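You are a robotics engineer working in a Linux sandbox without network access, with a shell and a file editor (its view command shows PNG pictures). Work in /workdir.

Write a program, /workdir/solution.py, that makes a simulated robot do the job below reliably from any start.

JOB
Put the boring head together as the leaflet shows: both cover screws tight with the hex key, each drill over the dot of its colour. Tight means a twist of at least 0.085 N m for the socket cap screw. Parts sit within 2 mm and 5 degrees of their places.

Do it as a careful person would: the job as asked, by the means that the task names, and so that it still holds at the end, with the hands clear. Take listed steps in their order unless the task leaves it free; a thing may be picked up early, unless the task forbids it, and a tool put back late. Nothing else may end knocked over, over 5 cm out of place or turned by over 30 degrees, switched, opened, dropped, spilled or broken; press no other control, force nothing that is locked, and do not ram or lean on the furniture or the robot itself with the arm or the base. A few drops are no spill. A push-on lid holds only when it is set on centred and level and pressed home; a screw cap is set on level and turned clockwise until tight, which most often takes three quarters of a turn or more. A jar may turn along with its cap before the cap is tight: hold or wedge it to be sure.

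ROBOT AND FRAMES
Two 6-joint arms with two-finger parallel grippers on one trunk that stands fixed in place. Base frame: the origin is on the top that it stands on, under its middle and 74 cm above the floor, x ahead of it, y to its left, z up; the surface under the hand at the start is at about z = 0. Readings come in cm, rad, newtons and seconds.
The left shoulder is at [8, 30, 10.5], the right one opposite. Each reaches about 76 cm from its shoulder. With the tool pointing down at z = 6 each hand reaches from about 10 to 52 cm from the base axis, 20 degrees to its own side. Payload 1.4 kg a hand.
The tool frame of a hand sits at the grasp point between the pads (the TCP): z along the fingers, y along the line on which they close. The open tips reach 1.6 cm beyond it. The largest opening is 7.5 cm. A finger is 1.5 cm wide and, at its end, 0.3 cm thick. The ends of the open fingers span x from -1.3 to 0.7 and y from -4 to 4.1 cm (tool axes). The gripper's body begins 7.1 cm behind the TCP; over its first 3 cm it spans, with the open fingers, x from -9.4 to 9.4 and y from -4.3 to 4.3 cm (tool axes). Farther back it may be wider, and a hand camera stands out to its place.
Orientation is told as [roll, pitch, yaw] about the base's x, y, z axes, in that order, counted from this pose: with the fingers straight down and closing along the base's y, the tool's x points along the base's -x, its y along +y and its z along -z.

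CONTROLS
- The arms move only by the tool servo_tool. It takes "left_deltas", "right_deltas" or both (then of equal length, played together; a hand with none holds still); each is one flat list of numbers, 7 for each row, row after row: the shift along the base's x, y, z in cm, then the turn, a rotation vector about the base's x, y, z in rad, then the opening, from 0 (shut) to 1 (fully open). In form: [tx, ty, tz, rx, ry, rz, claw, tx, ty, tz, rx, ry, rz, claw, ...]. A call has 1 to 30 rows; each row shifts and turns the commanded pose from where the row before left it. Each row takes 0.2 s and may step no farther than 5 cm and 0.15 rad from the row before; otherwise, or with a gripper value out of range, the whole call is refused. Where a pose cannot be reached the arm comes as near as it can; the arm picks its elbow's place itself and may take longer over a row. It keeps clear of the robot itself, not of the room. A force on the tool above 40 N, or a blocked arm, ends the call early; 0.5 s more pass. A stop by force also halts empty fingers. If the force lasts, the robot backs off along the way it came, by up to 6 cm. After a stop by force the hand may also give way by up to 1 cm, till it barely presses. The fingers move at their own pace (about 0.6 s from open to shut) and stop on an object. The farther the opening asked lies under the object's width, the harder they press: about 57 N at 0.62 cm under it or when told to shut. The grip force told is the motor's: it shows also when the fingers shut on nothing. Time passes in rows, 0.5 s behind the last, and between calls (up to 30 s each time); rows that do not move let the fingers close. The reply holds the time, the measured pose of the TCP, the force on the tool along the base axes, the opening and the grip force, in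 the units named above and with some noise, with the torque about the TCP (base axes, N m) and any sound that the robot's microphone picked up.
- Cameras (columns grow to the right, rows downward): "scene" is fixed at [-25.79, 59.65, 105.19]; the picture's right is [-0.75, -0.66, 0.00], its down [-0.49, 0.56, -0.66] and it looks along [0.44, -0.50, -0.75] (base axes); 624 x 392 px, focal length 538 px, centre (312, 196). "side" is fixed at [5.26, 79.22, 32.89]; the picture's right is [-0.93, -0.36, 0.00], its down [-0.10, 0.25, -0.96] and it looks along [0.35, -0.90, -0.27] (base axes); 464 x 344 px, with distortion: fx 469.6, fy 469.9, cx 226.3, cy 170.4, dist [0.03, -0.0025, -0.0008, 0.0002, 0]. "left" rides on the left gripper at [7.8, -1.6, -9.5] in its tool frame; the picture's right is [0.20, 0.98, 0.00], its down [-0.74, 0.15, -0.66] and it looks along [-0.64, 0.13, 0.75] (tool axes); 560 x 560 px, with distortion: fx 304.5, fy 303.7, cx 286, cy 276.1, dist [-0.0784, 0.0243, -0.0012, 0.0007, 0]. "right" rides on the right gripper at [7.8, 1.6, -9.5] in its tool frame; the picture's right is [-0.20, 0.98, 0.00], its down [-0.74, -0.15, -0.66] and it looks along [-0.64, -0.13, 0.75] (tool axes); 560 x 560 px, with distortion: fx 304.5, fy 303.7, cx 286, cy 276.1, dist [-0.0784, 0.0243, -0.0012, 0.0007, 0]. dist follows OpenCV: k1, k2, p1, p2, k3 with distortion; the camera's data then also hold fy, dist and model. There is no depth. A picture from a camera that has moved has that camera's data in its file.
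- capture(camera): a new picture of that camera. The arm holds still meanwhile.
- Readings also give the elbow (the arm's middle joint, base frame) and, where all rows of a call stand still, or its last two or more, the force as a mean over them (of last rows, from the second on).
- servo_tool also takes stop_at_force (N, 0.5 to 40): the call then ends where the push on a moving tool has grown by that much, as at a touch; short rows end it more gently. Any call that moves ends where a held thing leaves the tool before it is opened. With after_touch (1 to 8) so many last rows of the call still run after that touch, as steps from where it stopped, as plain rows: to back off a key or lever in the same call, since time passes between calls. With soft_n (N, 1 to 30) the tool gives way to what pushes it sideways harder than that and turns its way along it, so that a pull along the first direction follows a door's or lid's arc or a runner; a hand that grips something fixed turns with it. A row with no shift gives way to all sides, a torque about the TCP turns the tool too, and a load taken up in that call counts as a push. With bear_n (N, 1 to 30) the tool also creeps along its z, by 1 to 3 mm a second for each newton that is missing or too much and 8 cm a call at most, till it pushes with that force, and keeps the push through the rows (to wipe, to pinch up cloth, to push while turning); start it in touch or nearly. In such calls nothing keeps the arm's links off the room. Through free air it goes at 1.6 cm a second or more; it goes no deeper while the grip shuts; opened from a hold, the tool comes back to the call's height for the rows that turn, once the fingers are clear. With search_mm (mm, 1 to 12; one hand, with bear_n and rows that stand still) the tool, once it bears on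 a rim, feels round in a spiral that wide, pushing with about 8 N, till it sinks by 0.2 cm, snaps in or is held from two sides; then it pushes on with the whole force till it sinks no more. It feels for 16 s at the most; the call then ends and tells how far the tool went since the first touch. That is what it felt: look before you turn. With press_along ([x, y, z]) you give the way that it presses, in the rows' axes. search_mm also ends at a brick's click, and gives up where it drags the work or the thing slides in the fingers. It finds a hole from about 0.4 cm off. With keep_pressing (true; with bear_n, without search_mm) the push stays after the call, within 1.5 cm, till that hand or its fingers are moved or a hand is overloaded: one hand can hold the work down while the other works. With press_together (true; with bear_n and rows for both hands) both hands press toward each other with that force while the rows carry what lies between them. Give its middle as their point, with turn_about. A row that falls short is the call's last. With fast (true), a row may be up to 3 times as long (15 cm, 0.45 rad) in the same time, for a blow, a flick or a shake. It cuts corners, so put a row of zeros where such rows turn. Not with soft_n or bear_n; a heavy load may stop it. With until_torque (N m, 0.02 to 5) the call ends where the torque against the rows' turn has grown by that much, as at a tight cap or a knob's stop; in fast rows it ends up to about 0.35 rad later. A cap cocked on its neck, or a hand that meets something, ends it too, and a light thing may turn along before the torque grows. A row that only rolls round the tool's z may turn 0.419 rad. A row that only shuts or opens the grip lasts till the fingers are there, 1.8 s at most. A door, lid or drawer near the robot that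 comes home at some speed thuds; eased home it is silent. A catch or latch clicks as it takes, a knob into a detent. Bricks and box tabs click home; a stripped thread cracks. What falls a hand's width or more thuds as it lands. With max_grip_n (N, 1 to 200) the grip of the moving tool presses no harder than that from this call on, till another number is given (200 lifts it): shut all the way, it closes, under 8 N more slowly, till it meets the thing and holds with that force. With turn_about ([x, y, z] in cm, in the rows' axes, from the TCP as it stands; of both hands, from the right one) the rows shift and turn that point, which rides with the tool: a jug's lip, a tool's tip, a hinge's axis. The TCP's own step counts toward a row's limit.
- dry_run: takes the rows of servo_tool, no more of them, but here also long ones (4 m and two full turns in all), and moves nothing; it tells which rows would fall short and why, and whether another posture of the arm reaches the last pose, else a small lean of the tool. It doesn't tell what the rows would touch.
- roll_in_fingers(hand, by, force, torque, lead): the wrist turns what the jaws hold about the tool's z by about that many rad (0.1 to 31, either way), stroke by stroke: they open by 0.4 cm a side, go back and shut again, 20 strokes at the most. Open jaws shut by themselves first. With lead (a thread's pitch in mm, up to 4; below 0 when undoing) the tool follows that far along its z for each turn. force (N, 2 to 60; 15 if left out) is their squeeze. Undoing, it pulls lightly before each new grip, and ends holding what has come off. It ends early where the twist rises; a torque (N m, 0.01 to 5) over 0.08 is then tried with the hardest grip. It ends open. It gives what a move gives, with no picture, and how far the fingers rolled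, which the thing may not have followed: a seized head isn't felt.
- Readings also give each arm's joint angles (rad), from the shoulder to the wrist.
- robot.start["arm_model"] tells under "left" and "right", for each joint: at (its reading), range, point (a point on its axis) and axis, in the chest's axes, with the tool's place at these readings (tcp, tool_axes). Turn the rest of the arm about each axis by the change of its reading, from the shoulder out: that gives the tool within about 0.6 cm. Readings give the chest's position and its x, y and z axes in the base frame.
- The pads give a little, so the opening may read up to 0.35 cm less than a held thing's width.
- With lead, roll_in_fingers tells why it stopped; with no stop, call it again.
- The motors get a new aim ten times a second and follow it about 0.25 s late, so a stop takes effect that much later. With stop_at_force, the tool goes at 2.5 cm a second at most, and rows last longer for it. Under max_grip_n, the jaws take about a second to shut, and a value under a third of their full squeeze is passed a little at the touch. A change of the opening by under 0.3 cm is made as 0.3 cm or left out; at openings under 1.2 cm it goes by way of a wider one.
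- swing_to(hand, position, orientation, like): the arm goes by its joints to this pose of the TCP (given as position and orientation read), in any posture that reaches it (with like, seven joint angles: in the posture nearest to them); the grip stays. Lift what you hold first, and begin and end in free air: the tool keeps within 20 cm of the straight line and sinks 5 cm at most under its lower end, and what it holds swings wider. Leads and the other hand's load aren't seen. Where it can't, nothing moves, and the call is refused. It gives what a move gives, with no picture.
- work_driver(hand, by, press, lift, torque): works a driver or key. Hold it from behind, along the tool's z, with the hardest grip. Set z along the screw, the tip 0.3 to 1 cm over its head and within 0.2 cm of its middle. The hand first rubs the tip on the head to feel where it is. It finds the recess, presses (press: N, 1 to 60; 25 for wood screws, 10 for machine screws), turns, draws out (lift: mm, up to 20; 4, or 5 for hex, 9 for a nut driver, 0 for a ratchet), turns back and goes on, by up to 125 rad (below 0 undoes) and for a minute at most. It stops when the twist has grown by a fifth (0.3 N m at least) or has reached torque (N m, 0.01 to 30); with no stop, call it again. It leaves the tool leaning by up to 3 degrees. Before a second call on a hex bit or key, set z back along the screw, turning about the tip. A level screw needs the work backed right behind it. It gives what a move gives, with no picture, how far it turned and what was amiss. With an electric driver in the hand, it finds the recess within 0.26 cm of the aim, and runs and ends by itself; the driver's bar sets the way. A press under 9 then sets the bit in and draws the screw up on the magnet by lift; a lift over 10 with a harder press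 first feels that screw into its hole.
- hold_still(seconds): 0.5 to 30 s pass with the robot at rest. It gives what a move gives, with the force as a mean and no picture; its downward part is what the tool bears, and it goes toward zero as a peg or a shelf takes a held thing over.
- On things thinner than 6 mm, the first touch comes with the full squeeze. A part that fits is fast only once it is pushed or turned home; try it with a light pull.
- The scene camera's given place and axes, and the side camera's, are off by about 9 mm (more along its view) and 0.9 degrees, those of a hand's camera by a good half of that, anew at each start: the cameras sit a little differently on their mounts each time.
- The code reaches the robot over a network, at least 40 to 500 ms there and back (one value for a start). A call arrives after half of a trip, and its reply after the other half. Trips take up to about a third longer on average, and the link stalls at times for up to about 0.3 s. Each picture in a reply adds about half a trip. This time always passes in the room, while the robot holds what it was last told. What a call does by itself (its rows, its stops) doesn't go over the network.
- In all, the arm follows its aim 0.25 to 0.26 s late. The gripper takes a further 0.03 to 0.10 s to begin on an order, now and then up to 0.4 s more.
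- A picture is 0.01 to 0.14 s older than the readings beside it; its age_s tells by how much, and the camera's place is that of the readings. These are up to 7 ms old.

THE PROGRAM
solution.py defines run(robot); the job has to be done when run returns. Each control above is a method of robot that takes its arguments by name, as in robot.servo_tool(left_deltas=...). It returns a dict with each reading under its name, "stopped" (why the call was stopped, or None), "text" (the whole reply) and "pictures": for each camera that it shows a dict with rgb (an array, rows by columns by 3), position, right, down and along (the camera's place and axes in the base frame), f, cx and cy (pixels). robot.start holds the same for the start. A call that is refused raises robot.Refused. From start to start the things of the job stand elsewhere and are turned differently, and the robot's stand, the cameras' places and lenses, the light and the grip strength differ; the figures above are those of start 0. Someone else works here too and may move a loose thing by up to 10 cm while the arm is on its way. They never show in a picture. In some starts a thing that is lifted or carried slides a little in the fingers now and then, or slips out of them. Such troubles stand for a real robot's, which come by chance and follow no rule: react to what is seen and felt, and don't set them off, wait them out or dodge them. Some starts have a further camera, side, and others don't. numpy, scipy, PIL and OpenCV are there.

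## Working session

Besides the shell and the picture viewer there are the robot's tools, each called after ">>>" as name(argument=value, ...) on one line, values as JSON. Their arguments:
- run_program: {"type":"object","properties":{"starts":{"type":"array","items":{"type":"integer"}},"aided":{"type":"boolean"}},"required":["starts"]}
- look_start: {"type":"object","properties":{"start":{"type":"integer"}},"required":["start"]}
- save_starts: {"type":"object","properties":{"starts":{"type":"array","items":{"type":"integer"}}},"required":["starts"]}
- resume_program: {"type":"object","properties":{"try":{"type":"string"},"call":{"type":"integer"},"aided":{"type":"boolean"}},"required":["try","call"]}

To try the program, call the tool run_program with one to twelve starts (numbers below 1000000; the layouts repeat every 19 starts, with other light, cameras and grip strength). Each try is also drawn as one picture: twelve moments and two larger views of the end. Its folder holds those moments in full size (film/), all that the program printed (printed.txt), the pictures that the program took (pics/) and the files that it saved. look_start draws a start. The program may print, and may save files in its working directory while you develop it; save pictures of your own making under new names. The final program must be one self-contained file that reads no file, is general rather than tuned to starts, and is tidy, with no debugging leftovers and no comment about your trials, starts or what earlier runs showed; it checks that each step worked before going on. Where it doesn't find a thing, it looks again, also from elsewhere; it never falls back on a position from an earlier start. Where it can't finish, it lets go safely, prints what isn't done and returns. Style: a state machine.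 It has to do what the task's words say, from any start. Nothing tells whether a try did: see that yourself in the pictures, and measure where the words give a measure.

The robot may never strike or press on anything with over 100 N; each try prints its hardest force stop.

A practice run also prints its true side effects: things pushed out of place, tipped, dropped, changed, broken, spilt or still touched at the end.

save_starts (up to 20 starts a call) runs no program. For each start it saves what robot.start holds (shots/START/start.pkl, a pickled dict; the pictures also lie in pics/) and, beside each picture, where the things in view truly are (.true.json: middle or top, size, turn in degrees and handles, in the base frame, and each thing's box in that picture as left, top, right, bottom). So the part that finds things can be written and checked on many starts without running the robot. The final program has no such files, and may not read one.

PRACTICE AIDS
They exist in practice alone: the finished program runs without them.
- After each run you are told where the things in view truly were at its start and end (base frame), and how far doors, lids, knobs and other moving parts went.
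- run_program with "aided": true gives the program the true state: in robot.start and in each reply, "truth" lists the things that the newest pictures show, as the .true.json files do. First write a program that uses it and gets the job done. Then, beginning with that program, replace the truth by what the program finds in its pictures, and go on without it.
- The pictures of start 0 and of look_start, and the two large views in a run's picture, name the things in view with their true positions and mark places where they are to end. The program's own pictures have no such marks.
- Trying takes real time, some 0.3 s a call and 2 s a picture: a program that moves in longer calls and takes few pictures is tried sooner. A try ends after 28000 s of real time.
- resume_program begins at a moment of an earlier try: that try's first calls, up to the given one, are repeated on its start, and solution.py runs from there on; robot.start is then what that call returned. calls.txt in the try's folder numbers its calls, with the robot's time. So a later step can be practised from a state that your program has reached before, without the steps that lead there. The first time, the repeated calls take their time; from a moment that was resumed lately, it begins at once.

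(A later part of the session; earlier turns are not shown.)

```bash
    hold: np.ndarray = None
    take: np.ndarray = None
    put: Place = None
    cost: float = math.inf


def cost_of(chain):
    return sum(carry.cost for carry in chain)


class Planner:
    """Plans the carries of a part, which lies on the bench or is in a hand. With whim, it tries other holds than the best."""

    def __init__(self, room, hands, part, stopovers, whim=0.0):
        self.room, self.kind, self.whim = room, part.kind, whim
        self.grasps = [Grasp(hand, grip, grip.holds) for hand in hands for grip in part.kind.grips]
        self.stopovers = [self.station(place) for place in stopovers]
        self.start = self.station(Place(part.pose))
        for hand in hands:
            if hand.held is part:
                self.grasps.append(Grasp(hand, hand.grip, part.pose[None]))
                self.start = Station(np.eye(4)[None], 0, lambda grasp: np.array([[0 if grasp is self.grasps[-1] else np.inf]]))

    def station(self, place):
        poses = self.kind.spins(place.pose)

        def costs(grasp):
            plain = grasp.costs(self.room, self.kind, poses)
            return plain + self.whim * np.random.default_rng(round(100 * self.whim)).random(plain.shape)

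        return Station(poses, place.depth, cache(costs))

    def carry(self, start, end):
        best = Carry()
        for grasp in self.grasps:
            if np.isfinite(start.costs(grasp)).any():
                first, second = start.costs(grasp), end.costs(grasp)
                totals = first.min(1) + second.min(1) + grasp.grip.cost + CARRY_COST
                k = totals.argmin()
                if totals[k] < best.cost:
                    best = Carry(grasp.hand, grasp.grip, grasp.holds[k], start.poses[first[k].argmin()],
                                 Place(end.poses[second[k].argmin()], end.depth), totals[k])
        return best

    def to(self, goal):
        """The cheapest chain of carries to a station, by way of one or two stopovers if that is better."""
        best = [self.carry(self.start, goal)]
        if cost_of(best) > 2 * CARRY_COST + 1:
            inward = [(stop, self.carry(self.start, stop)) for stop in self.stopovers]
            inward = [(stop, carry) for stop, carry in inward if carry.cost < math.inf]
            best = min([best] + [[carry, self.carry(stop, goal)] for stop, carry in inward], key=cost_of)
            if inward and cost_of(best) > 3 * CARRY_COST + 6:
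                outward = [(stop, self.carry(stop, goal)) for stop in self.stopovers]
                best = min([best] + [[first, self.carry(a, b), last] for a, first in inward for b, last in outward if last.cost < math.inf],
                           key=cost_of)
        return best

    def aside(self):
        """The cheapest carry to any stopover."""
        return [min([Carry()] + [self.carry(self.start, stop) for stop in self.stopovers], key=lambda carry: carry.cost)]
'''
open(p,'w').write(s)
E
cat > src/g_bench.py <<'E'
# ---------------------------------------------------------------------------
# The bench: what is known of the things on it, kept up to date from every picture
# ---------------------------------------------------------------------------

SEARCH_X, SEARCH_Y = (-28.0, 24.0), (-54.0, 52.0)
PARKED = {"left": np.array([1.15, -0.1, 1.75, 1.1, 0.0, 0.0]), "right": np.array([-1.15, -0.1, 1.75, 1.1, 0.0, 0.0])}
LOOKOUTS = ((13, 17, 0.0), (20, 20, 0.25), (29, 19, 0.35), (27, 15, 0.0), (38, 15, 0.25), (46, 15, 0.45))   # reach, height and lean of the tool


def is_searched(places):
    """Whether places lie on the part of the table around the mat, and not behind the leaflet."""
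    x, y = places[..., 0], places[..., 1]
    return (x > SEARCH_X[0]) & (x < np.where(abs(y) < 24, 17, SEARCH_X[1])) & (y > SEARCH_Y[0]) & (y < SEARCH_Y[1])


def locate_kit(data):
    """The kit's frame in the base frame, from a picture of a fixed camera, or None."""
    picture, cell, materials = Picture(data), 0.5, (MAT, WOOD, GREEN)
    ground = np.moveaxis(np.mgrid[-25:100:cell, -90:90:cell, 1.5:2], 0, -1)[:, :, 0]
    pixels = picture.project(ground)
    seen = np.dstack([(picture.rate(pixels, m) > 0.3) & picture.shows(pixels, 0) for m in materials]).astype(np.float32)
    plan = np.moveaxis(np.mgrid[-24:24:cell, -50:50:cell, -999:-998], 0, -1)[:, :, 0]
    expected = KIT.materials[KIT.cast(1000 * UP, unit(plan.reshape(-1, 3)))[1]].reshape(plan.shape[:2])
    template = np.dstack([np.where(expected == m, 3.0 if m == GREEN else 1.0, -0.7) for m in materials]).astype(np.float32)
    middle, best = (plan.shape[1] / 2, plan.shape[0] / 2), (-math.inf, None)
    for yaw in np.arange(-0.45, 0.46, 0.05):
        turned = cv2.warpAffine(template, cv2.getRotationMatrix2D(middle, math.degrees(yaw), 1), plan.shape[1::-1])
        _, score, _, (col, row) = cv2.minMaxLoc(cv2.matchTemplate(seen, turned, cv2.TM_CCORR))
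        best = max(best, (score, shift(*(ground[row, col] - plan[0, 0])[:2]) @ rz(yaw)), key=lambda pair: pair[0])
    T = best[1]
    fit = fit_edges(KIT, T, spreads((1, 1, 0.6), (0.01, 0.01, 0.03)), T[:3, 3], [picture], COVER.shape.placed(T @ COVER_STRIPS), (5, 3, 2, 1))
    return shift(*fit.pose[:2, 3]) @ rz(yaw_of(fit.pose)) if fit.support > 0.3 else None


def at_rest(kind, T, spread):
    """The pose of rest that a part near the pose T is in, and the twists about its middle by which it may differ from that."""
    tilt, heading, middle = tilt_of(T), heading_of(T), apply(T, kind.middle)
    for place in kind.places:
        gap = difference(T, kind.aligned(place.pose, T))
        if norm(gap[:2]) < 0.4 and -0.8 < gap[2] < place.depth - 0.2 and norm(gap[3:]) < 0.15:
            return shift(z=gap[2]) @ kind.aligned(place.pose, T), spreads((0.05, 0.05, 0.2), 0.015)
    for socket in kind.sockets:
        if kind is KEY and tilt < 0.25 and norm(socket.pose[:3, 3] - T[:3, 3]) < 0.8:
            freedom = spreads(0.02, (0.05, 0.05, 0.1))
            freedom[:3] += np.cross(freedom[3:].T, kind.middle - 0.6 * UP).T
            return shift_by(socket.pose[:3, 3] + 0.6 * (UP - T[:3, 2]) - T[:3, 3]) @ T, freedom
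        if kind.is_round and tilt < 0.2 and norm(apply(socket.pose, kind.middle) - middle) < 0.45:
            return socket.pose, spreads((0.08, 0.08, 0.03), 0.025)
    for level in (0, MAT_TOP):
        rest = kind.resting(min(kind.tilts, key=lambda t: abs(t - tilt)), heading, (*middle[:2], level))
        if kind.is_round and angle(rest[:3, 2], T[:3, 2]) < 0.2 and abs(apply(rest, kind.middle)[2] - middle[2]) < 0.3:
            return rest, spreads((spread, spread, 0.02), (0.01, 0.01, 0.6 * spread), rz(heading))
    return T, spreads((spread, spread, 0.15), (0.02, 0.02, 0.08) if kind is COVER else (0.1, 0.12, 0.2), rz(heading))


def fit_resting(kind, T, spread, picture, others, sigmas):
    guess, freedom = at_rest(kind, T, spread)
    return fit_edges(kind.shape, guess, freedom, apply(guess, kind.middle), [picture], others, sigmas)


class Spotter:
    """Finds parts in a picture where the known things don't explain its colours."""

    def __init__(self, picture, fixtures, parts):
        self.picture, self.known = picture, fixtures + parts
        self.tops = Shape([solid for solid in self.known if not solid[0] and solid[3] != UNKNOWN])
        backdrop = picture.likelihood[[MAT, WOOD, WHITE]].max(0) + 0.03
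        self.evidence = {m: np.log((picture.likelihood[m] + 0.03) / backdrop).clip(-0.4 if m in (STEEL, HOLE) else -1.5, 1.5)
                         for m in (BRASS, RED, BLACK, YELLOW, STEEL, HOLE)}
        self.free = np.ones(picture.sight.shape, np.uint8)
        for solid in fixtures:
            if solid[3] == WOOD and solid[2].max() < BACKDROP_SIZE:
                self.paint(Shape([solid]).outline, 0)
                self.paint(Shape([solid]).outline * (1, 1, 0) + UP * (solid[1][2, 3] + solid[2][2]), 1, 0)
        self.cover_up([solid for solid in self.known if solid[3] not in (MAT, WOOD, UNKNOWN)])
        self.free[picture.sight < FAR] = 0

    def paint(self, points, value, rim=4):
        points = points[apply(inv(self.picture.pose), points)[:, 2] > 1]
        if len(points):
            hull = cv2.convexHull(np.rint(self.picture.project(points)).astype(np.int32))
            cv2.fillConvexPoly(self.free, hull, value)
            cv2.polylines(self.free, [hull], True, 0, max(rim, 1))

    def cover_up(self, solids):
        for solid in solids:
            self.paint(Shape([solid]).outline, 0)

    def blobs(self, colour):
        """The middles and masks of the unexplained patches of a colour on the bench, the largest first."""
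        mask = (self.evidence[colour] > 0.9) & (self.picture.likelihood[colour] > 0.15) & (self.free > 0)
        _, labels, stats, centres = cv2.connectedComponentsWithStats(cv2.morphologyEx(mask.astype(np.uint8), cv2.MORPH_CLOSE, np.ones((3, 3))))
        places = self.picture.on_plane(centres[1:], 3.5)
        distances = norm(places - self.picture.eye)
        areas = stats[1:, cv2.CC_STAT_AREA] * (distances / self.picture.f) ** 2
        good = (areas > 0.25) & (areas < 30) & (distances < 55) & is_searched(places)
        return [(centres[k + 1], labels == k + 1) for k in np.argsort(-areas * good)[:12] if good[k]]

    def guesses(self, kind, pixel):
        """The poses at rest in which a part would show its colour at a pixel."""
        for tilt in kind.tilts:
            upright = kind.resting(tilt, 0, (0, 0, 0))
            place = self.picture.on_plane(pixel, apply(upright, kind.mark)[2] + MAT_TOP)
            for level in set(self.tops.heights(place + 0.7 * np.vstack([np.eye(3)[:2], -np.eye(3)[:2]])).round(1)):
                for heading in np.arange(0, 2 * math.pi, math.pi / 8) if 0 < tilt < math.pi else (0.0,):
                    mark = apply(rz(heading) @ upright, kind.mark)
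                    yield shift_by(self.picture.on_plane(pixel, mark[2] + level) - mark) @ rz(heading) @ upright
        for socket in kind.sockets * (kind is KEY):
            mark = apply(socket.pose, kind.mark)
            if norm(self.picture.on_plane(pixel, mark[2]) - mark) < 3:
                yield from socket.pose @ rz(np.arange(0, math.pi, math.pi / 12))

    def rate(self, kind, T, play):
        """How much of the picture a part explains at the best of a few small shifts, and that pose.

        It is 0 unless the part shows its colour and what is around it doesn't.
        """
        picture, shape = self.picture, Shape(kind.shape.placed(T))
        pixels = picture.project(apply(T, kind.shape.outline))
        if picture.shows(pixels, FAR / 2).mean() < 0.8:
            return 0.0, T
        spacing = max(1.2, math.sqrt(np.prod(np.ptp(pixels, axis=0)) / 400))
        low, high = pixels.min(0) - 4 * spacing, pixels.max(0) + 4 * spacing
        grid = np.moveaxis(np.mgrid[low[0]:high[0]:spacing, low[1]:high[1]:spacing], 0, -1)
        materials = shape.materials[shape.cast(picture.eye, picture.rays(grid.reshape(-1, 2)))[1]].reshape(grid.shape[:2])
        inside = (materials != UNKNOWN).astype(np.uint8)
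        around = grid[cv2.dilate(inside, np.ones((7, 7))) > cv2.dilate(inside, np.ones((3, 3)))]
        grid, materials = grid[inside > 0], materials[inside > 0]
        shifts = np.mgrid[-3:4, -3:4, 0:1].reshape(3, -1).T * play / 3
        moves = picture.project(apply(T, kind.middle) + shifts) - picture.project(apply(T, kind.middle))
        votes = np.zeros((len(moves), len(grid)))
        for material in set(materials):
            where = picture.index(grid[materials == material] + moves[:, None])
            votes[:, materials == material] = self.evidence[material][where] * self.free[where]
        best, where = votes.sum(1).argmax(), picture.index(around + moves[votes.sum(1).argmax()])
        shown = votes[best, materials == kind.colour].sum() > 0.45 * (materials == kind.colour).sum()
        alone = (self.evidence[kind.colour][where] > 0.3)[self.free[where] > 0].sum() < 0.2 * self.free[where].sum()
        return shown * alone * votes[best].sum() * spacing ** 2, shift_by(shifts[best]) @ T

    def confirm(self, rated, spread):
        """The part whose edges and colours fit best, out of rows of score, pose and kind; or None."""
        best, best_merit = None, 0
        top = sorted(rated, key=lambda row: -row[0])[:4]
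        for score, T, kind in top:
            if score > 0.75 * top[0][0] > 0:
                fit = fit_resting(kind, T, spread, self.picture, self.known, (3, 1.5, 1))
                merit = fit.support * score * (1.15 if abs(tilt_of(fit.pose) - kind.tilts[0]) < 0.3 else 1)
                has_room = spread < 0.2 or kind is KEY or Shape(self.known).distance(apply(fit.pose, kind.shape.outline), 1).min() > -0.25
                if fit.support > 0.63 and fit.count >= 20 and fit.strain < 4 and has_room and merit > best_merit:
                    best, best_merit = Part(kind, fit.pose), merit
        if best:
            best.update(best.pose, norm(best.middle - self.picture.eye))
            self.known = self.known + best.solids
            self.cover_up(best.solids)
        return best

    def parts(self):
        kinds = [kind for kind in KINDS if kind.is_round]
        found = [self.confirm([(*self.rate(kind, socket.pose, 0.15), kind)], 0.1) for kind in kinds for socket in kind.sockets
                 if norm(socket.pose[:3, 3] - self.picture.eye) < 50
                 and abs(Shape(self.known).distance(apply(socket.pose, kind.middle + UP * 0.7), 1)) > 0.5]
        for colour in (BRASS, YELLOW, RED, BLACK):
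            for pixel, patch in self.blobs(colour):
                if self.free[patch].mean() > 0.5:
                    found.append(self.confirm([(*self.rate(kind, T, 0.3 * kind.grips[0].width + 0.2), kind) for kind in KINDS if kind.colour == colour
                                               for T in self.guesses(kind, pixel)], 0.25))
        return [part for part in found if part]


class Bench:
    def __init__(self, robot, kit_in_base):
        self.hands = [Hand(robot, name, kit_in_base) for name in ("left", "right")]
        self.fixtures = KIT.solids + LEAFLET + Shape(ROBOT_FEET).placed(inv(kit_in_base))
        self.parts = [Part(COVER, COVER_STRIPS)]
        self.midway = inv(kit_in_base)[1, 3]    # the y between the two arms
        self.redness = np.zeros(len(DOTS))
        self.surveyed = False
        self.sample = Picture(robot.start["pictures"]["left"])      # stands for pictures that are not taken yet
        self.sample.pose = self.hands[0].calibration.mount
        hide_behind_gripper(self.sample, FULL_OPENING)
        self.cells = np.mgrid[SEARCH_X[0]:SEARCH_X[1]:2, SEARCH_Y[0]:SEARCH_Y[1]:2].reshape(2, -1).T
        self.cells = np.c_[self.cells, Shape(KIT.solids + self.solids()).heights(self.cells) + 0.4]
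        self.unseen = np.zeros(len(self.cells))     # how much it is worth to look at each cell
        self.suspect_everywhere()

    @property
    def holder(self):
        return next((hand for hand in self.hands if hand.held), None)

    def loose(self, kind):
        return [part for part in self.parts if part.kind is kind and not part.place]

    def seated(self, place):
        return next((part for part in self.parts if part.place is place), None)

    def lacks(self, kind):
        parts = self.parts + [hand.held for hand in self.hands if hand.held]
        return sum(part.kind is kind for part in parts) < kind.count

    def solids(self, without=()):
        return [solid for part in self.parts if part not in without for solid in part.solids]

    def room(self, without=()):
        """Everything that a hand has to keep off. Loose parts get a skin, as they tip over at a touch."""
        solids = self.fixtures + ([] if self.surveyed else [box((-20, 17), (-45, 45), (0, 10.5), UNKNOWN)])
        for part in self.parts:
            if part not in without:
                solids += [(is_round, frame, size + (0 if part.place else 0.25), material)
                           for is_round, frame, size, material in part.solids if size.min() > 0.02]
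        return Shape(solids)

    def stopovers(self, part):
        """Places at which a part can be left for a while: free sockets, and free spots of the mat."""
        kind, others = part.kind, Shape(self.solids([part]))
        for socket in kind.sockets:
            if others.distance(socket.pose[:3, 3] + UP * 1.5, 1) > 0.9:
                for yaw in np.arange(0, math.pi, math.pi / 6) if kind is KEY else (0,):
                    yield Place(socket.pose @ rz(yaw), socket.depth)
        spots = np.mgrid[MAT_X[0] + 3:0, MAT_Y[0] + 3:MAT_Y[1] - 3, 2:3].reshape(3, -1).T
        things = Shape([solid for solid in self.room([part]).solids if solid[2].max() < 30])
        space = np.min([things.distance(spots + (x, y, 0), 6) for x, y in ([(0, 0)] if kind.is_round else kind.shape.outline[::20, :2])], 0)
        for y in (-16, -8, 0, 8, 16):
            best = (np.minimum(space, 4.5) - 0.15 * abs(spots[:, 1] - y - self.midway)).argmax()
            if space[best] > 2.5:
                for tilt in kind.stopover_tilts:
                    for heading in np.arange(0, 2 * math.pi, math.pi / 4) if tilt else (0,):
                        yield Place(kind.resting(tilt, heading, (*spots[best, :2], MAT_TOP)))

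    def travel(self, hand, goal):
        """Takes a hand to joint angles by a clear way, after parking the other one."""
        for other in self.hands:
            if other is not hand:
                self.park(other)
        self.follow(hand, find_route(self.room(), hand, goal))

    def park(self, hand):
        if abs(hand.joints - PARKED[hand.name]).max() > 0.15:
            self.follow(hand, find_route(self.room(), hand, PARKED[hand.name]))

    def follow(self, hand, path):
        """The last stretch is a call of its own where it leads close to things: it starts from where the arm truly got."""
        gone = sweep(path)
        tight = clearance(self.room(), hand, path[-1:], hand.balls())[0] < BERTH
        for leg in np.split(path[1:], [np.searchsorted(gone[1:], gone[-1] - 3.5)] if tight else []):
            if len(leg) and hand.drive(leg):
                raise Trouble(f"the {hand.name} hand met something on its way")

    def look(self, hand):
        """Takes a picture and finds the camera's pose from the kit."""
        picture = hand.capture()
        calibration = hand.calibration
        picture.pose = hand.pose @ calibration.mount
        covariance = calibration.uncertainty(hand.joints, hand.ways)
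        doubt = math.sqrt(np.trace(covariance[3:, 3:])) * picture.f
        others = self.fixtures[len(KIT.solids):] + self.solids()
        if hand.held:
            others += hand.held.kind.shape.placed(hand.pose @ hand.held.pose)
        if doubt > 6:
            T = fit_colours(KIT, np.eye(4), np.linalg.cholesky(covariance), picture.eye, picture, others)
            picture.pose = inv(T) @ picture.pose
        fit = fit_edges(KIT, np.eye(4), 2.5 * np.linalg.cholesky(covariance), picture.eye, [picture], others, (6, 3, 2, 1) if doubt > 2 else (2.5, 1.5, 1))
        picture.trusted = doubt < 4
        if fit.support > 0.55 and fit.count > (300 if doubt > 6 else 60):
            picture.pose, picture.trusted = inv(fit.pose) @ picture.pose, True
            calibration.learn(hand.joints, hand.ways, picture.pose, fit.covariance)
        else:
            picture.pose = hand.pose @ calibration.mount
        return picture

    def take_stock(self, picture, in_hand=()):
        """Follows the parts that a picture should show, forgets those that are gone and adds new ones."""
        if not picture.trusted:
            return
        fixtures, doubted = self.fixtures + list(in_hand), {}
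        for part in self.parts:
            distance = norm(part.middle - picture.eye)
            fit = fit_resting(part.kind, part.pose, 0.4, picture, fixtures + self.solids([part]), (4, 2, 1))
            is_gone = fit.support < 0.45 and fit.count >= 35 and distance < 40
            if part.place:
                part.doubts = part.doubts + 1 if is_gone and distance < 25 else part.doubts * (fit.support < 0.55)
            elif fit.count >= 20 and fit.support > 0.63 and distance < max(part.seen_from * 1.1, 20):
                part.update(fit.pose, distance)
            elif fit.count >= 20 and fit.support < 0.63:
                doubted[part] = is_gone
        sure = [solid for part in self.parts if part not in doubted or part.kind is COVER for solid in part.solids]
        for found in Spotter(picture, fixtures, sure).parts():
            same = [part for part in doubted if part.kind.colour == found.kind.colour and norm(part.middle - found.middle) < 2.2]
            if all(doubted[part] or found.seen_from < 1.3 * part.seen_from for part in same):
                doubted.update((part, True) for part in same)
                self.parts.append(found)
        for part in [part for part, gone in doubted.items() if gone]:
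            self.parts.remove(part)
            self.suspect(part.middle)
        scene = Shape(fixtures + self.solids())
        clear = self.in_sight(picture, scene, self.cells)
        framed = picture.shows(picture.project(self.cells), FAR / 2)
        self.unseen *= 1 - np.where(clear, 0.85, 0.3 * framed) * self.view_quality(picture, self.cells)
        clear = self.in_sight(picture, scene, DOTS) & (unit(picture.eye - DOTS)[:, 0] < -0.25)
        pixels = picture.project(DOTS[clear])
        self.redness[clear] += picture.rate(pixels, RED) - picture.rate(pixels, BLACK)

    def suspect(self, place):
        """Makes the cells around a place worth a look again, as a part has got away from there."""
        self.unseen = np.maximum(self.unseen, 3 * np.exp(-norm(self.cells[:, :2] - place[:2]) / 7) * is_searched(self.cells))

    def suspect_everywhere(self):
        off_mat = np.maximum(abs(self.cells[:, :2] - (0, np.mean(MAT_Y))) - (MAT_X[1], np.ptp(MAT_Y) / 2), 0)
        self.unseen = np.maximum(self.unseen, np.exp(-norm(off_mat) / 4) * is_searched(self.cells) * np.where(self.cells[:, 2] > 1.5, 0.4, 1))

    @staticmethod
    def in_sight(picture, scene, points):
        distance = norm(points - picture.eye)
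        return picture.shows(picture.project(points), distance) & (scene.cast(picture.eye, unit(points - picture.eye))[0] > distance - 0.1)

    @staticmethod
    def view_quality(picture, points):
        toward = picture.eye - points
        return np.interp(norm(toward), (35, 55), (1, 0)) * np.interp(unit(toward)[:, 2], (0.35, 0.6), (0, 1))

    def best_lookout(self, hands):
        """The gain, the hand and the joint angles of the view that shows most of what is still unseen, for the least travel."""
        room, sample, best = self.room(), self.sample, (-1.0, None, None)
        cells, unseen = self.cells[self.unseen > 0.01], self.unseen[self.unseen > 0.01]
        for hand in hands:
            poses = np.array([rz(azimuth) @ shift(reach, 0, height - 10.5) @ ry(-lean) @ rz(roll) @ DOWN for reach, height, lean in LOOKOUTS
                              for azimuth in np.arange(-1.2, 1.21, 0.3) for roll in (-0.7, 0, 0.7)])
            joints = inverse(poses)
            joints = joints[(joint_margin(joints) > JOINT_RESERVE) & (clearance(room, hand, joints, hand.balls()) >= BERTH - 0.2)]
            for q, T in zip(joints, hand.calibration.tool(joints)):
                sample.pose = T @ hand.calibration.mount
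                gain = unseen @ (self.view_quality(sample, cells) * sample.shows(sample.project(cells), FAR / 2))
                best = max(best, (gain * (abs(q - hand.joints).max() > 0.2) / (3 + abs(q - hand.joints).max()), hand, q), key=lambda row: row[0])
        return best


E
cat > src/h_carrying.py <<'E'
# ---------------------------------------------------------------------------
# Taking a part up and setting it down
# ---------------------------------------------------------------------------

# Where a part is tried around a hole, one after another: along and across the camera's view, which shows the latter better
TRIALS = [(0.0, 0.0)] * 2 + [(1.4 * r * math.cos(2.4 * k), 0.8 * r * math.sin(2.4 * k)) for k, r in enumerate(np.linspace(0.07, 0.22, 13))]


def trial_offset(hand, number):
    view = (hand.pose @ hand.calibration.mount)[:3, 2]
    return apply(rz(math.atan2(view[1], view[0])), (*TRIALS[number % len(TRIALS)], 0))[:2]


def find_held(bench, hand, picture):
    """Refits the held part to a picture. Tells whether it is still between the fingers."""
    kind, tool = hand.held.kind, picture.pose @ inv(hand.calibration.mount)
    guess, others = tool @ hand.held.pose, bench.fixtures + bench.solids()
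    pivot, downward = apply(guess, UP * hand.grip.height), np.r_[UP - tool[:3, 1] * tool[2, 1], 0, 0, 0]
    firm = fit_edges(kind.shape, guess, spreads(0.025, 0.008, tool), pivot, [picture], others, (2, 1))
    slid = fit_edges(kind.shape, guess, np.c_[spreads((0.07, 0.04, 0.07), (0.012, 0.15, 0.012), tool), 0.4 * downward], pivot,
                     [picture], others, (12, 6, 3, 1.5, 1))
    fit = firm if firm.support > slid.support - 0.12 and firm.strain < 5 else slid
    if fit.support > 0.45:
        hand.held.pose = inv(tool) @ fit.pose
    return fit.support > 0.45


def look_at_held(bench, hand):
    """Tells how far the held part's foot has moved in the fingers since the last look."""
    before, picture = hand.held.pose, bench.look(hand)
    if not find_held(bench, hand, picture):
        raise Trouble(f"the {hand.held.kind.name} is not as it should be in the {hand.name} hand")
    return norm(hand.held.pose[:3, 3] - before[:3, 3])


def take_up(bench, part, carry):
    hand, grip, kind = carry.hand, carry.grip, part.kind

    def tool(height):
        return shift(z=height) @ kind.aligned(part.pose, carry.take) @ inv(carry.hold)

    def check():
        before = part.middle
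        bench.take_stock(bench.look(hand))
        if part not in bench.parts or part.place or norm(part.middle - before) > 1.0:
            raise Trouble(f"the {kind.name} is not as it was")
        if np.isinf(Grasp(hand, grip, carry.hold[None]).costs(bench.room([part]), kind, kind.aligned(part.pose, carry.take)[None], -0.12)):
            raise Trouble(f"there is no room for the fingers at the {kind.name}")

    hand.open_to(grip.opening)
    bench.travel(hand, hand.joints_for(tool(kind.lift)))
    check()
    hand.settle(tool(kind.lift), 0.25, tries=2)
    hand.move_to(tool(0.3))
    check()
    hand.settle(tool(0), 0.1, tries=3)
    hold = inv(hand.pose) @ kind.aligned(part.pose, carry.take)
    hand.open_to(0)
    bench.parts.remove(part)
    if not -0.4 < hand.width - grip.width < 0.25:
        trouble = Trouble(f"the fingers closed to {hand.width:.2f} cm on the {kind.name}")
        hand.open_to(grip.opening)
        bench.suspect(part.middle)
        raise trouble
    pinched = apply(hold, UP * grip.height)     # the fingers centre the part and turn it square to their faces
    hold = twisted(hold, np.r_[0, -pinched[1], 0, rotvec(turn_onto(hold[:3, :3] @ carry.hold[1, :3], np.eye(3)[1]))], pinched)
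    hand.held, hand.grip = Part(kind, hold), grip
    hand.rise(kind.lift)
    look_at_held(bench, hand)


def bring_over(bench, hand, place):
    """Brings the held part to just over a place, or over the mouth of its hole."""
    def tool(height):
        return shift(z=height) @ place.pose @ inv(hand.held.pose)

    kind = hand.held.kind
    bench.travel(hand, hand.joints_for(tool(max(kind.lift, place.depth + 0.8))))
    look_at_held(bench, hand)
    if np.isinf(Grasp(hand, hand.grip, hand.held.pose[None]).costs(bench.room(), kind, place.pose[None], -0.12)):
        raise Trouble(f"the {kind.name} has slid in the fingers")
    hand.settle(tool(max(kind.lift, place.depth + 0.8)), 0.25, tries=2)
    hand.move_to(tool(place.depth + 0.4))
    look_at_held(bench, hand)


class Insertion:
    """Puts the held part into a hole by touch. Positions count from the part's place."""

    def __init__(self, bench, hand, place):
        self.bench, self.hand, self.place = bench, hand, place

    def tool(self, x, y, z):
        return shift(x, y, z) @ self.place.pose @ inv(self.hand.held.pose)

    @property
    def position(self):
        return (self.hand.pose @ self.hand.held.pose)[:3, 3] - self.place.pose[:3, 3]

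    def run(self):
        """Dips the part at the hole's mouth, here and there, till it sinks in and goes home."""
        hand, depth = self.hand, self.place.depth
        for number in range(len(TRIALS)):
            offset = trial_offset(hand, number)
            hand.move_to(self.tool(*offset, depth + 0.3))
            if number % 3 == 2:
                look_at_held(self.bench, hand)
            hand.settle(self.tool(*offset, depth + 0.3), 0.1, tries=1)
            hand.move_to(self.tool(*offset, depth - 0.7), step=0.3, touching=True)
            if self.position[2] < depth - 0.3 and self.push_home():
                return
        hand.move_to(self.tool(0, 0, depth + 0.5))
        raise Trouble(f"the {hand.held.kind.name} does not go in")

    def push_home(self):
        """Pushes on stretch by stretch, leaning a little to a new side each time that the part sticks."""
        stuck = 0
        while stuck < 5:
            x, y, z = self.position
            aside = 0.1 * min(stuck, 1) * np.array([math.cos(2 * stuck), math.sin(2 * stuck)])
            self.hand.move_to(self.tool(*(aside + (x, y)), max(z - 1.2, -0.6)), step=0.5, touching=True)
            if self.position[2] < 0.15:
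                self.hand.move_to(self.tool(*(self.position - 0.15 * UP)), touching=True)
                return True
            stuck += self.position[2] > z - 0.15
        self.hand.move_to(self.tool(*self.position[:2], self.place.depth + 0.3), touching=True)
        return False


def set_down(hand, place):
    hand.move_to(shift(z=-0.2) @ place.pose @ inv(hand.held.pose), step=0.3, touching=True)


def let_go(bench, hand):
    """Opens the fingers, withdraws and looks at the part that was left."""
    part = Part(hand.held.kind, hand.pose @ hand.held.pose)
    hand.held = None
    hand.open_to(hand.grip.opening)
    bench.parts.append(part)
    hand.rise(part.kind.lift)
    bench.take_stock(bench.look(hand))


E
cat > src/i_key.py <<'E'
# ---------------------------------------------------------------------------
# Driving a screw with the key
# ---------------------------------------------------------------------------

SIXTH_TURN = math.pi / 3
SOCKET_DEPTH = 0.37
KEY_PRESS = 0.8         # how far below the head's top the key's tip is sent
STIFF_TWIST = 0.12      # N m: a stroke stops when the twist has grown by this much
FINAL_TWIST = 0.32      # N m as read, of which the wrist's friction makes up to 0.1


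def longest_stroke(hand, hold, centre):
    """The key's spin at the start of the longest stroke that an arm can make over a screw, and that stroke."""
    spins = np.arange(48) * SIXTH_TURN / 8
    poses = shift(*centre, np.array([4.8, 6.4]))[:, None] @ rz(spins) @ inv(hold)
    margins = joint_margin(hand.calibration.joints(poses)).min(0)
    for sixths in (3, 2):
        worst = np.min([np.roll(margins, k) for k in range(8 * sixths + 1)], 0)
        if worst.max() > 0.04:
            return spins[worst.argmax()], sixths * SIXTH_TURN
    return 0.0, 0.0


def driving_station(place):
    """The station of the key over a screw: it needs a grip on the handle and an arm that can make a good stroke."""
    def costs(grasp):
        strokes = [longest_stroke(grasp.hand, hold, place.pose[:2, 3])[1] * (grasp.grip is HANDLE_GRIP) for hold in grasp.holds]
        return np.array([[4 * (math.pi / stroke - 1) if stroke else np.inf] * 2 for stroke in strokes])

    return Station(KEY.spins(place.pose), 0, cache(costs))


class Driver:
    """Turns a screw home stroke by stroke, drawing the key out of the socket for each way back."""

    def __init__(self, bench, hand, screw):
        self.bench, self.hand = bench, hand
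        self.centre = screw.place.pose[:2, 3]
        self.top = screw.pose[2, 3] + SCREW.length      # of the head, as the key's tip reads on it
        self.start, self.stroke = longest_stroke(hand, hand.held.pose, self.centre)
        self.spin, self.misses, self.strokes = self.start, 0, 0

    def tool(self, place, height, spin):
        return shift(*place, height) @ rz(spin) @ inv(self.hand.held.pose)

    @property
    def tip(self):
        return (self.hand.pose @ self.hand.held.pose)[:3, 3]

    @property
    def engaged(self):
        return -0.55 < self.tip[2] - self.top < -0.22 and norm(self.tip[:2] - self.centre) < 0.35

    def turn(self, place, height, spin, **options):
        path = [self.hand.joints_for(T) for T in self.tool(place, height, np.linspace(self.spin, spin, 20)[1:])]
        stopped, self.spin = self.hand.drive(path, turn=0.14, touching=True, **options), spin
        if stopped:
            self.spin += math.remainder(yaw_of(self.hand.pose @ self.hand.held.pose) - spin, 2 * math.pi)
        return stopped

    def dip(self, place):
        self.hand.settle(self.tool(place, self.top + 0.4, self.spin), 0.06, tries=3)
        self.hand.move_to(self.tool(place, self.top - KEY_PRESS, self.spin), step=0.4, touching=True)

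    def draw_out(self):
        self.hand.move_to(self.tool(self.centre, self.top + 0.6, self.spin))

    def approach(self):
        self.bench.travel(self.hand, self.hand.joints_for(self.tool(self.centre, self.top + 2.0, self.start)))
        look_at_held(self.bench, self.hand)
        self.feel_top()

    def feel_top(self):
        self.dip(self.centre + (0.3, 0))
        self.top = self.tip[2]
        self.draw_out()

    def make_stroke(self):
        """Tells whether the stroke ended on a rise of the twist."""
        if look_at_held(self.bench, self.hand) > 0.2 or self.misses % 4 == 3:
            self.feel_top()
        place = self.centre + trial_offset(self.hand, self.misses)
        self.dip(place)
        landed = self.tip[:2]
        stiff = self.turn(place, self.top - KEY_PRESS, self.start - SIXTH_TURN, until_torque=STIFF_TWIST)
        if not self.engaged:
            self.misses += 1
            return False
        self.centre = self.centre + (landed - self.centre) * (0.5 if self.strokes else 1)
        self.misses, self.strokes = 0, self.strokes + 1
        if not stiff:
            stiff = self.turn(self.centre, self.top - KEY_PRESS, self.start - self.stroke, until_torque=STIFF_TWIST)
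        if self.engaged:
            self.top = self.tip[2] + SOCKET_DEPTH
        return bool(stiff)

    def pull_tight(self):
        """Turns on in small steps. Tells whether the twist got as high as it should within the stroke."""
        self.hand.move_to(self.tool(self.centre, self.top - KEY_PRESS, self.spin), touching=True)
        twists = [0.0]
        while min(twists[-2:]) < FINAL_TWIST:
            if self.spin - 0.08 < self.start - self.stroke or self.turn(self.centre, self.top - KEY_PRESS, self.spin - 0.08):
                return False
            twists.append(self.hand.reply[self.hand.name + "_torque"][2])
        return self.engaged

    def ease_off(self):
        """Lets the arm's twist go, so that the key comes out of the socket freely."""
        self.turn(self.centre, self.tip[2], self.spin + 0.1)

    def go_back(self):
        self.draw_out()
        self.turn(self.centre, self.top + 0.6, self.start)


E
python - <<'E'
# how did the wind-up behave in run 027?
import re
for l in open('/workdir/runs/027_start3/log.txt'):
    if 'turned' in l: print(l[:170].rstrip())
E
```

```text
#336 p87 442s   turned False [-0.03 -11.14 5.66] t0.4 h-113 top 5.71 c[  0.  -11.2] F[ 0.6 -0.2 15.5] T[0.01 0.18 0.06] w1.28 g50.8 0.59
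#344 p88 452s   turned False [-0.07 -11.21 5.62] t0.5 h-116 top 5.71 c[  0.  -11.2] F[-0.8 -1.5 14.4] T[0.01 0.19 0.02] w1.28 g51.0 0.61
#350 p89 460s   turned False [-0.15 -11.36 5.31] t0.3 h-33 top 5.71 c[  0.  -11.2] F[ 1.8  1.7 12.3] T[-0.08  0.18  0.04] w1.28 g50.7 0.6
#351 p89 464s   turned False [-0.09 -11.09 5.30] t0.6 h-74 top 5.71 c[  0.01 -11.27] F[-3.5 -2.7  5.6] T[-0.12 -0.06  0.08] w1.28 g51.1 -1.47
#359 p90 477s   turned False [-0.07 -11.36 5.29] t0.2 h-26 top 5.67 c[  0.01 -11.27] F[ 0.8  0.5 11.2] T[-0.03  0.14  0.03] w1.28 g50.6 0.61
#360 p90 481s   turned False [-0.11 -11.06 5.28] t0.5 h-70 top 5.67 c[  0.01 -11.26] F[-4.  -3.8  5.6] T[-0.08  0.05  0.09] w1.28 g51.5 -1.47
#368 p91 494s   turned False [-0.10 -11.30 5.23] t0.2 h-74 top 5.65 c[  0.01 -11.26] F[ 1.3  1.1 10.9] T[-0.03  0.12  0.04] w1.28 g51.5 0.61
#369 p91 498s   turned False [-0.05 -11.09 5.24] t0.4 h-99 top 5.65 c[  0.02 -11.26] F[-4.3 -2.6  6.9] T[-0.14 -0.04  0.06] w1.28 g50.4 -1.46
#375 p92 510s   turned False [-0.07 -11.26 5.18] t0.5 h-132 top 5.61 c[  0.02 -11.26] F[-3.1 -2.3  7. ] T[0.08 0.09 0.09] w1.28 g50.5 0.6
#376 p92 513s   turned False [-0.09 -11.12 5.21] t0.4 h-160 top 5.61 c[ -0.01 -11.21] F[-0.7 -0.5  6.5] T[-0.05 -0.02  0.05] w1.28 g51.3 -1.47
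#383 p93 525s   turned False [-0.04 -11.18 5.15] t0.2 h-83 top 5.58 c[ -0.01 -11.21] F[ 1.9  2.  11.6] T[-0.04  0.11  0.07] w1.28 g50.3 0.6
#384 p93 529s   turned False [-0.07 -11.12 5.18] t0.3 h-144 top 5.58 c[ -0.02 -11.18] F[ 2.1  2.9 11.8] T[-0.23  0.11  0.08] w1.28 g51.6 -1.47
#392 p94 542s   turned False [0.04 -11.14 5.15] t0.4 h-150 top 5.55 c[ -0.02 -11.18] F[-3.2 -2.9  4.7] T[0.01 0.06 0.06] w1.28 g51.0 0.6
#393 p94 546s   turned False [-0.02 -11.19 5.19] t0.3 h-180 top 5.55 c[ -0.06 -11.15] F[2.  2.2 8.3] T[-0.14  0.    0.04] w1.28 g51.0 -1.46
#401 p95 560s   turned False [0.04 -11.09 5.13] t0.6 h-163 top 5.56 c[ -0.06 -11.15] F[-1.9 -2.2 10.2] T[0.03 0.14 0.07] w1.28 g51.2 0.61
#402 p95 564s   turned False [0.01 -11.20 5.15] t0.4 h119 top 5.56 c[ -0.07 -11.13] F[-3.6 -4.2  2.4] T[-0.04 -0.08  0.08] w1.28 g50.7 -1.46
#410 p96 576s   turned False [0.04 -11.05 5.05] t0.6 h-166 top 5.52 c[ -0.07 -11.13] F[ 2.8  2.5 11.9] T[-0.03  0.15  0.08] w1.28 g50.5 0.6
#411 p96 580s   turned False [0.06 -11.25 5.07] t0.4 h136 top 5.52 c[ -0.04 -11.12] F[-3.6 -3.3  5.7] T[-0.14 -0.05  0.04] w1.28 g51.2 -1.46
#419 p97 593s   turned False [0.08 -11.06 5.04] t0.5 h-171 top 5.44 c[ -0.04 -11.12] F[2.7 2.7 8.2] T[-0.04  0.1   0.04] w1.28 g50.9 0.61
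#420 p97 597s   turned False [0.05 -11.23 5.07] t0.5 h134 top 5.44 c[ -0.03 -11.17] F[-1.3 -1.   2.3] T[-0.08 -0.11  0.07] w1.28 g50.4 -1.46
#427 p98 609s   turned False [0.02 -11.05 4.97] t0.6 h-162 top 5.44 c[ -0.03 -11.17] F[-3.7 -3.4  7.8] T[0.06 0.04 0.04] w1.28 g51.7 0.61
#428 p98 613s   turned False [-0.00 -11.18 4.97] t0.7 h151 top 5.44 c[ -0.02 -11.16] F[-3.9 -4.8  4.3] T[-0.04 -0.04  0.09] w1.28 g51.1 -1.46
#436 p99 625s   turned False [-0.03 -11.05 4.94] t0.5 h-149 top 5.34 c[ -0.02 -11.16] F[-3.1 -2.8  6.3] T[-0.01  0.14  0.07] w1.28 g50.7 0.6
#437 p99 627s   turned True [0.09 -11.15 5.02] t0.7 h176 top 5.34 c[ -0.01 -11.15] F[-0.6 -0.1  0.8] T[-0.01  0.02  0.02] w1.28 g50.6 -0.1
```

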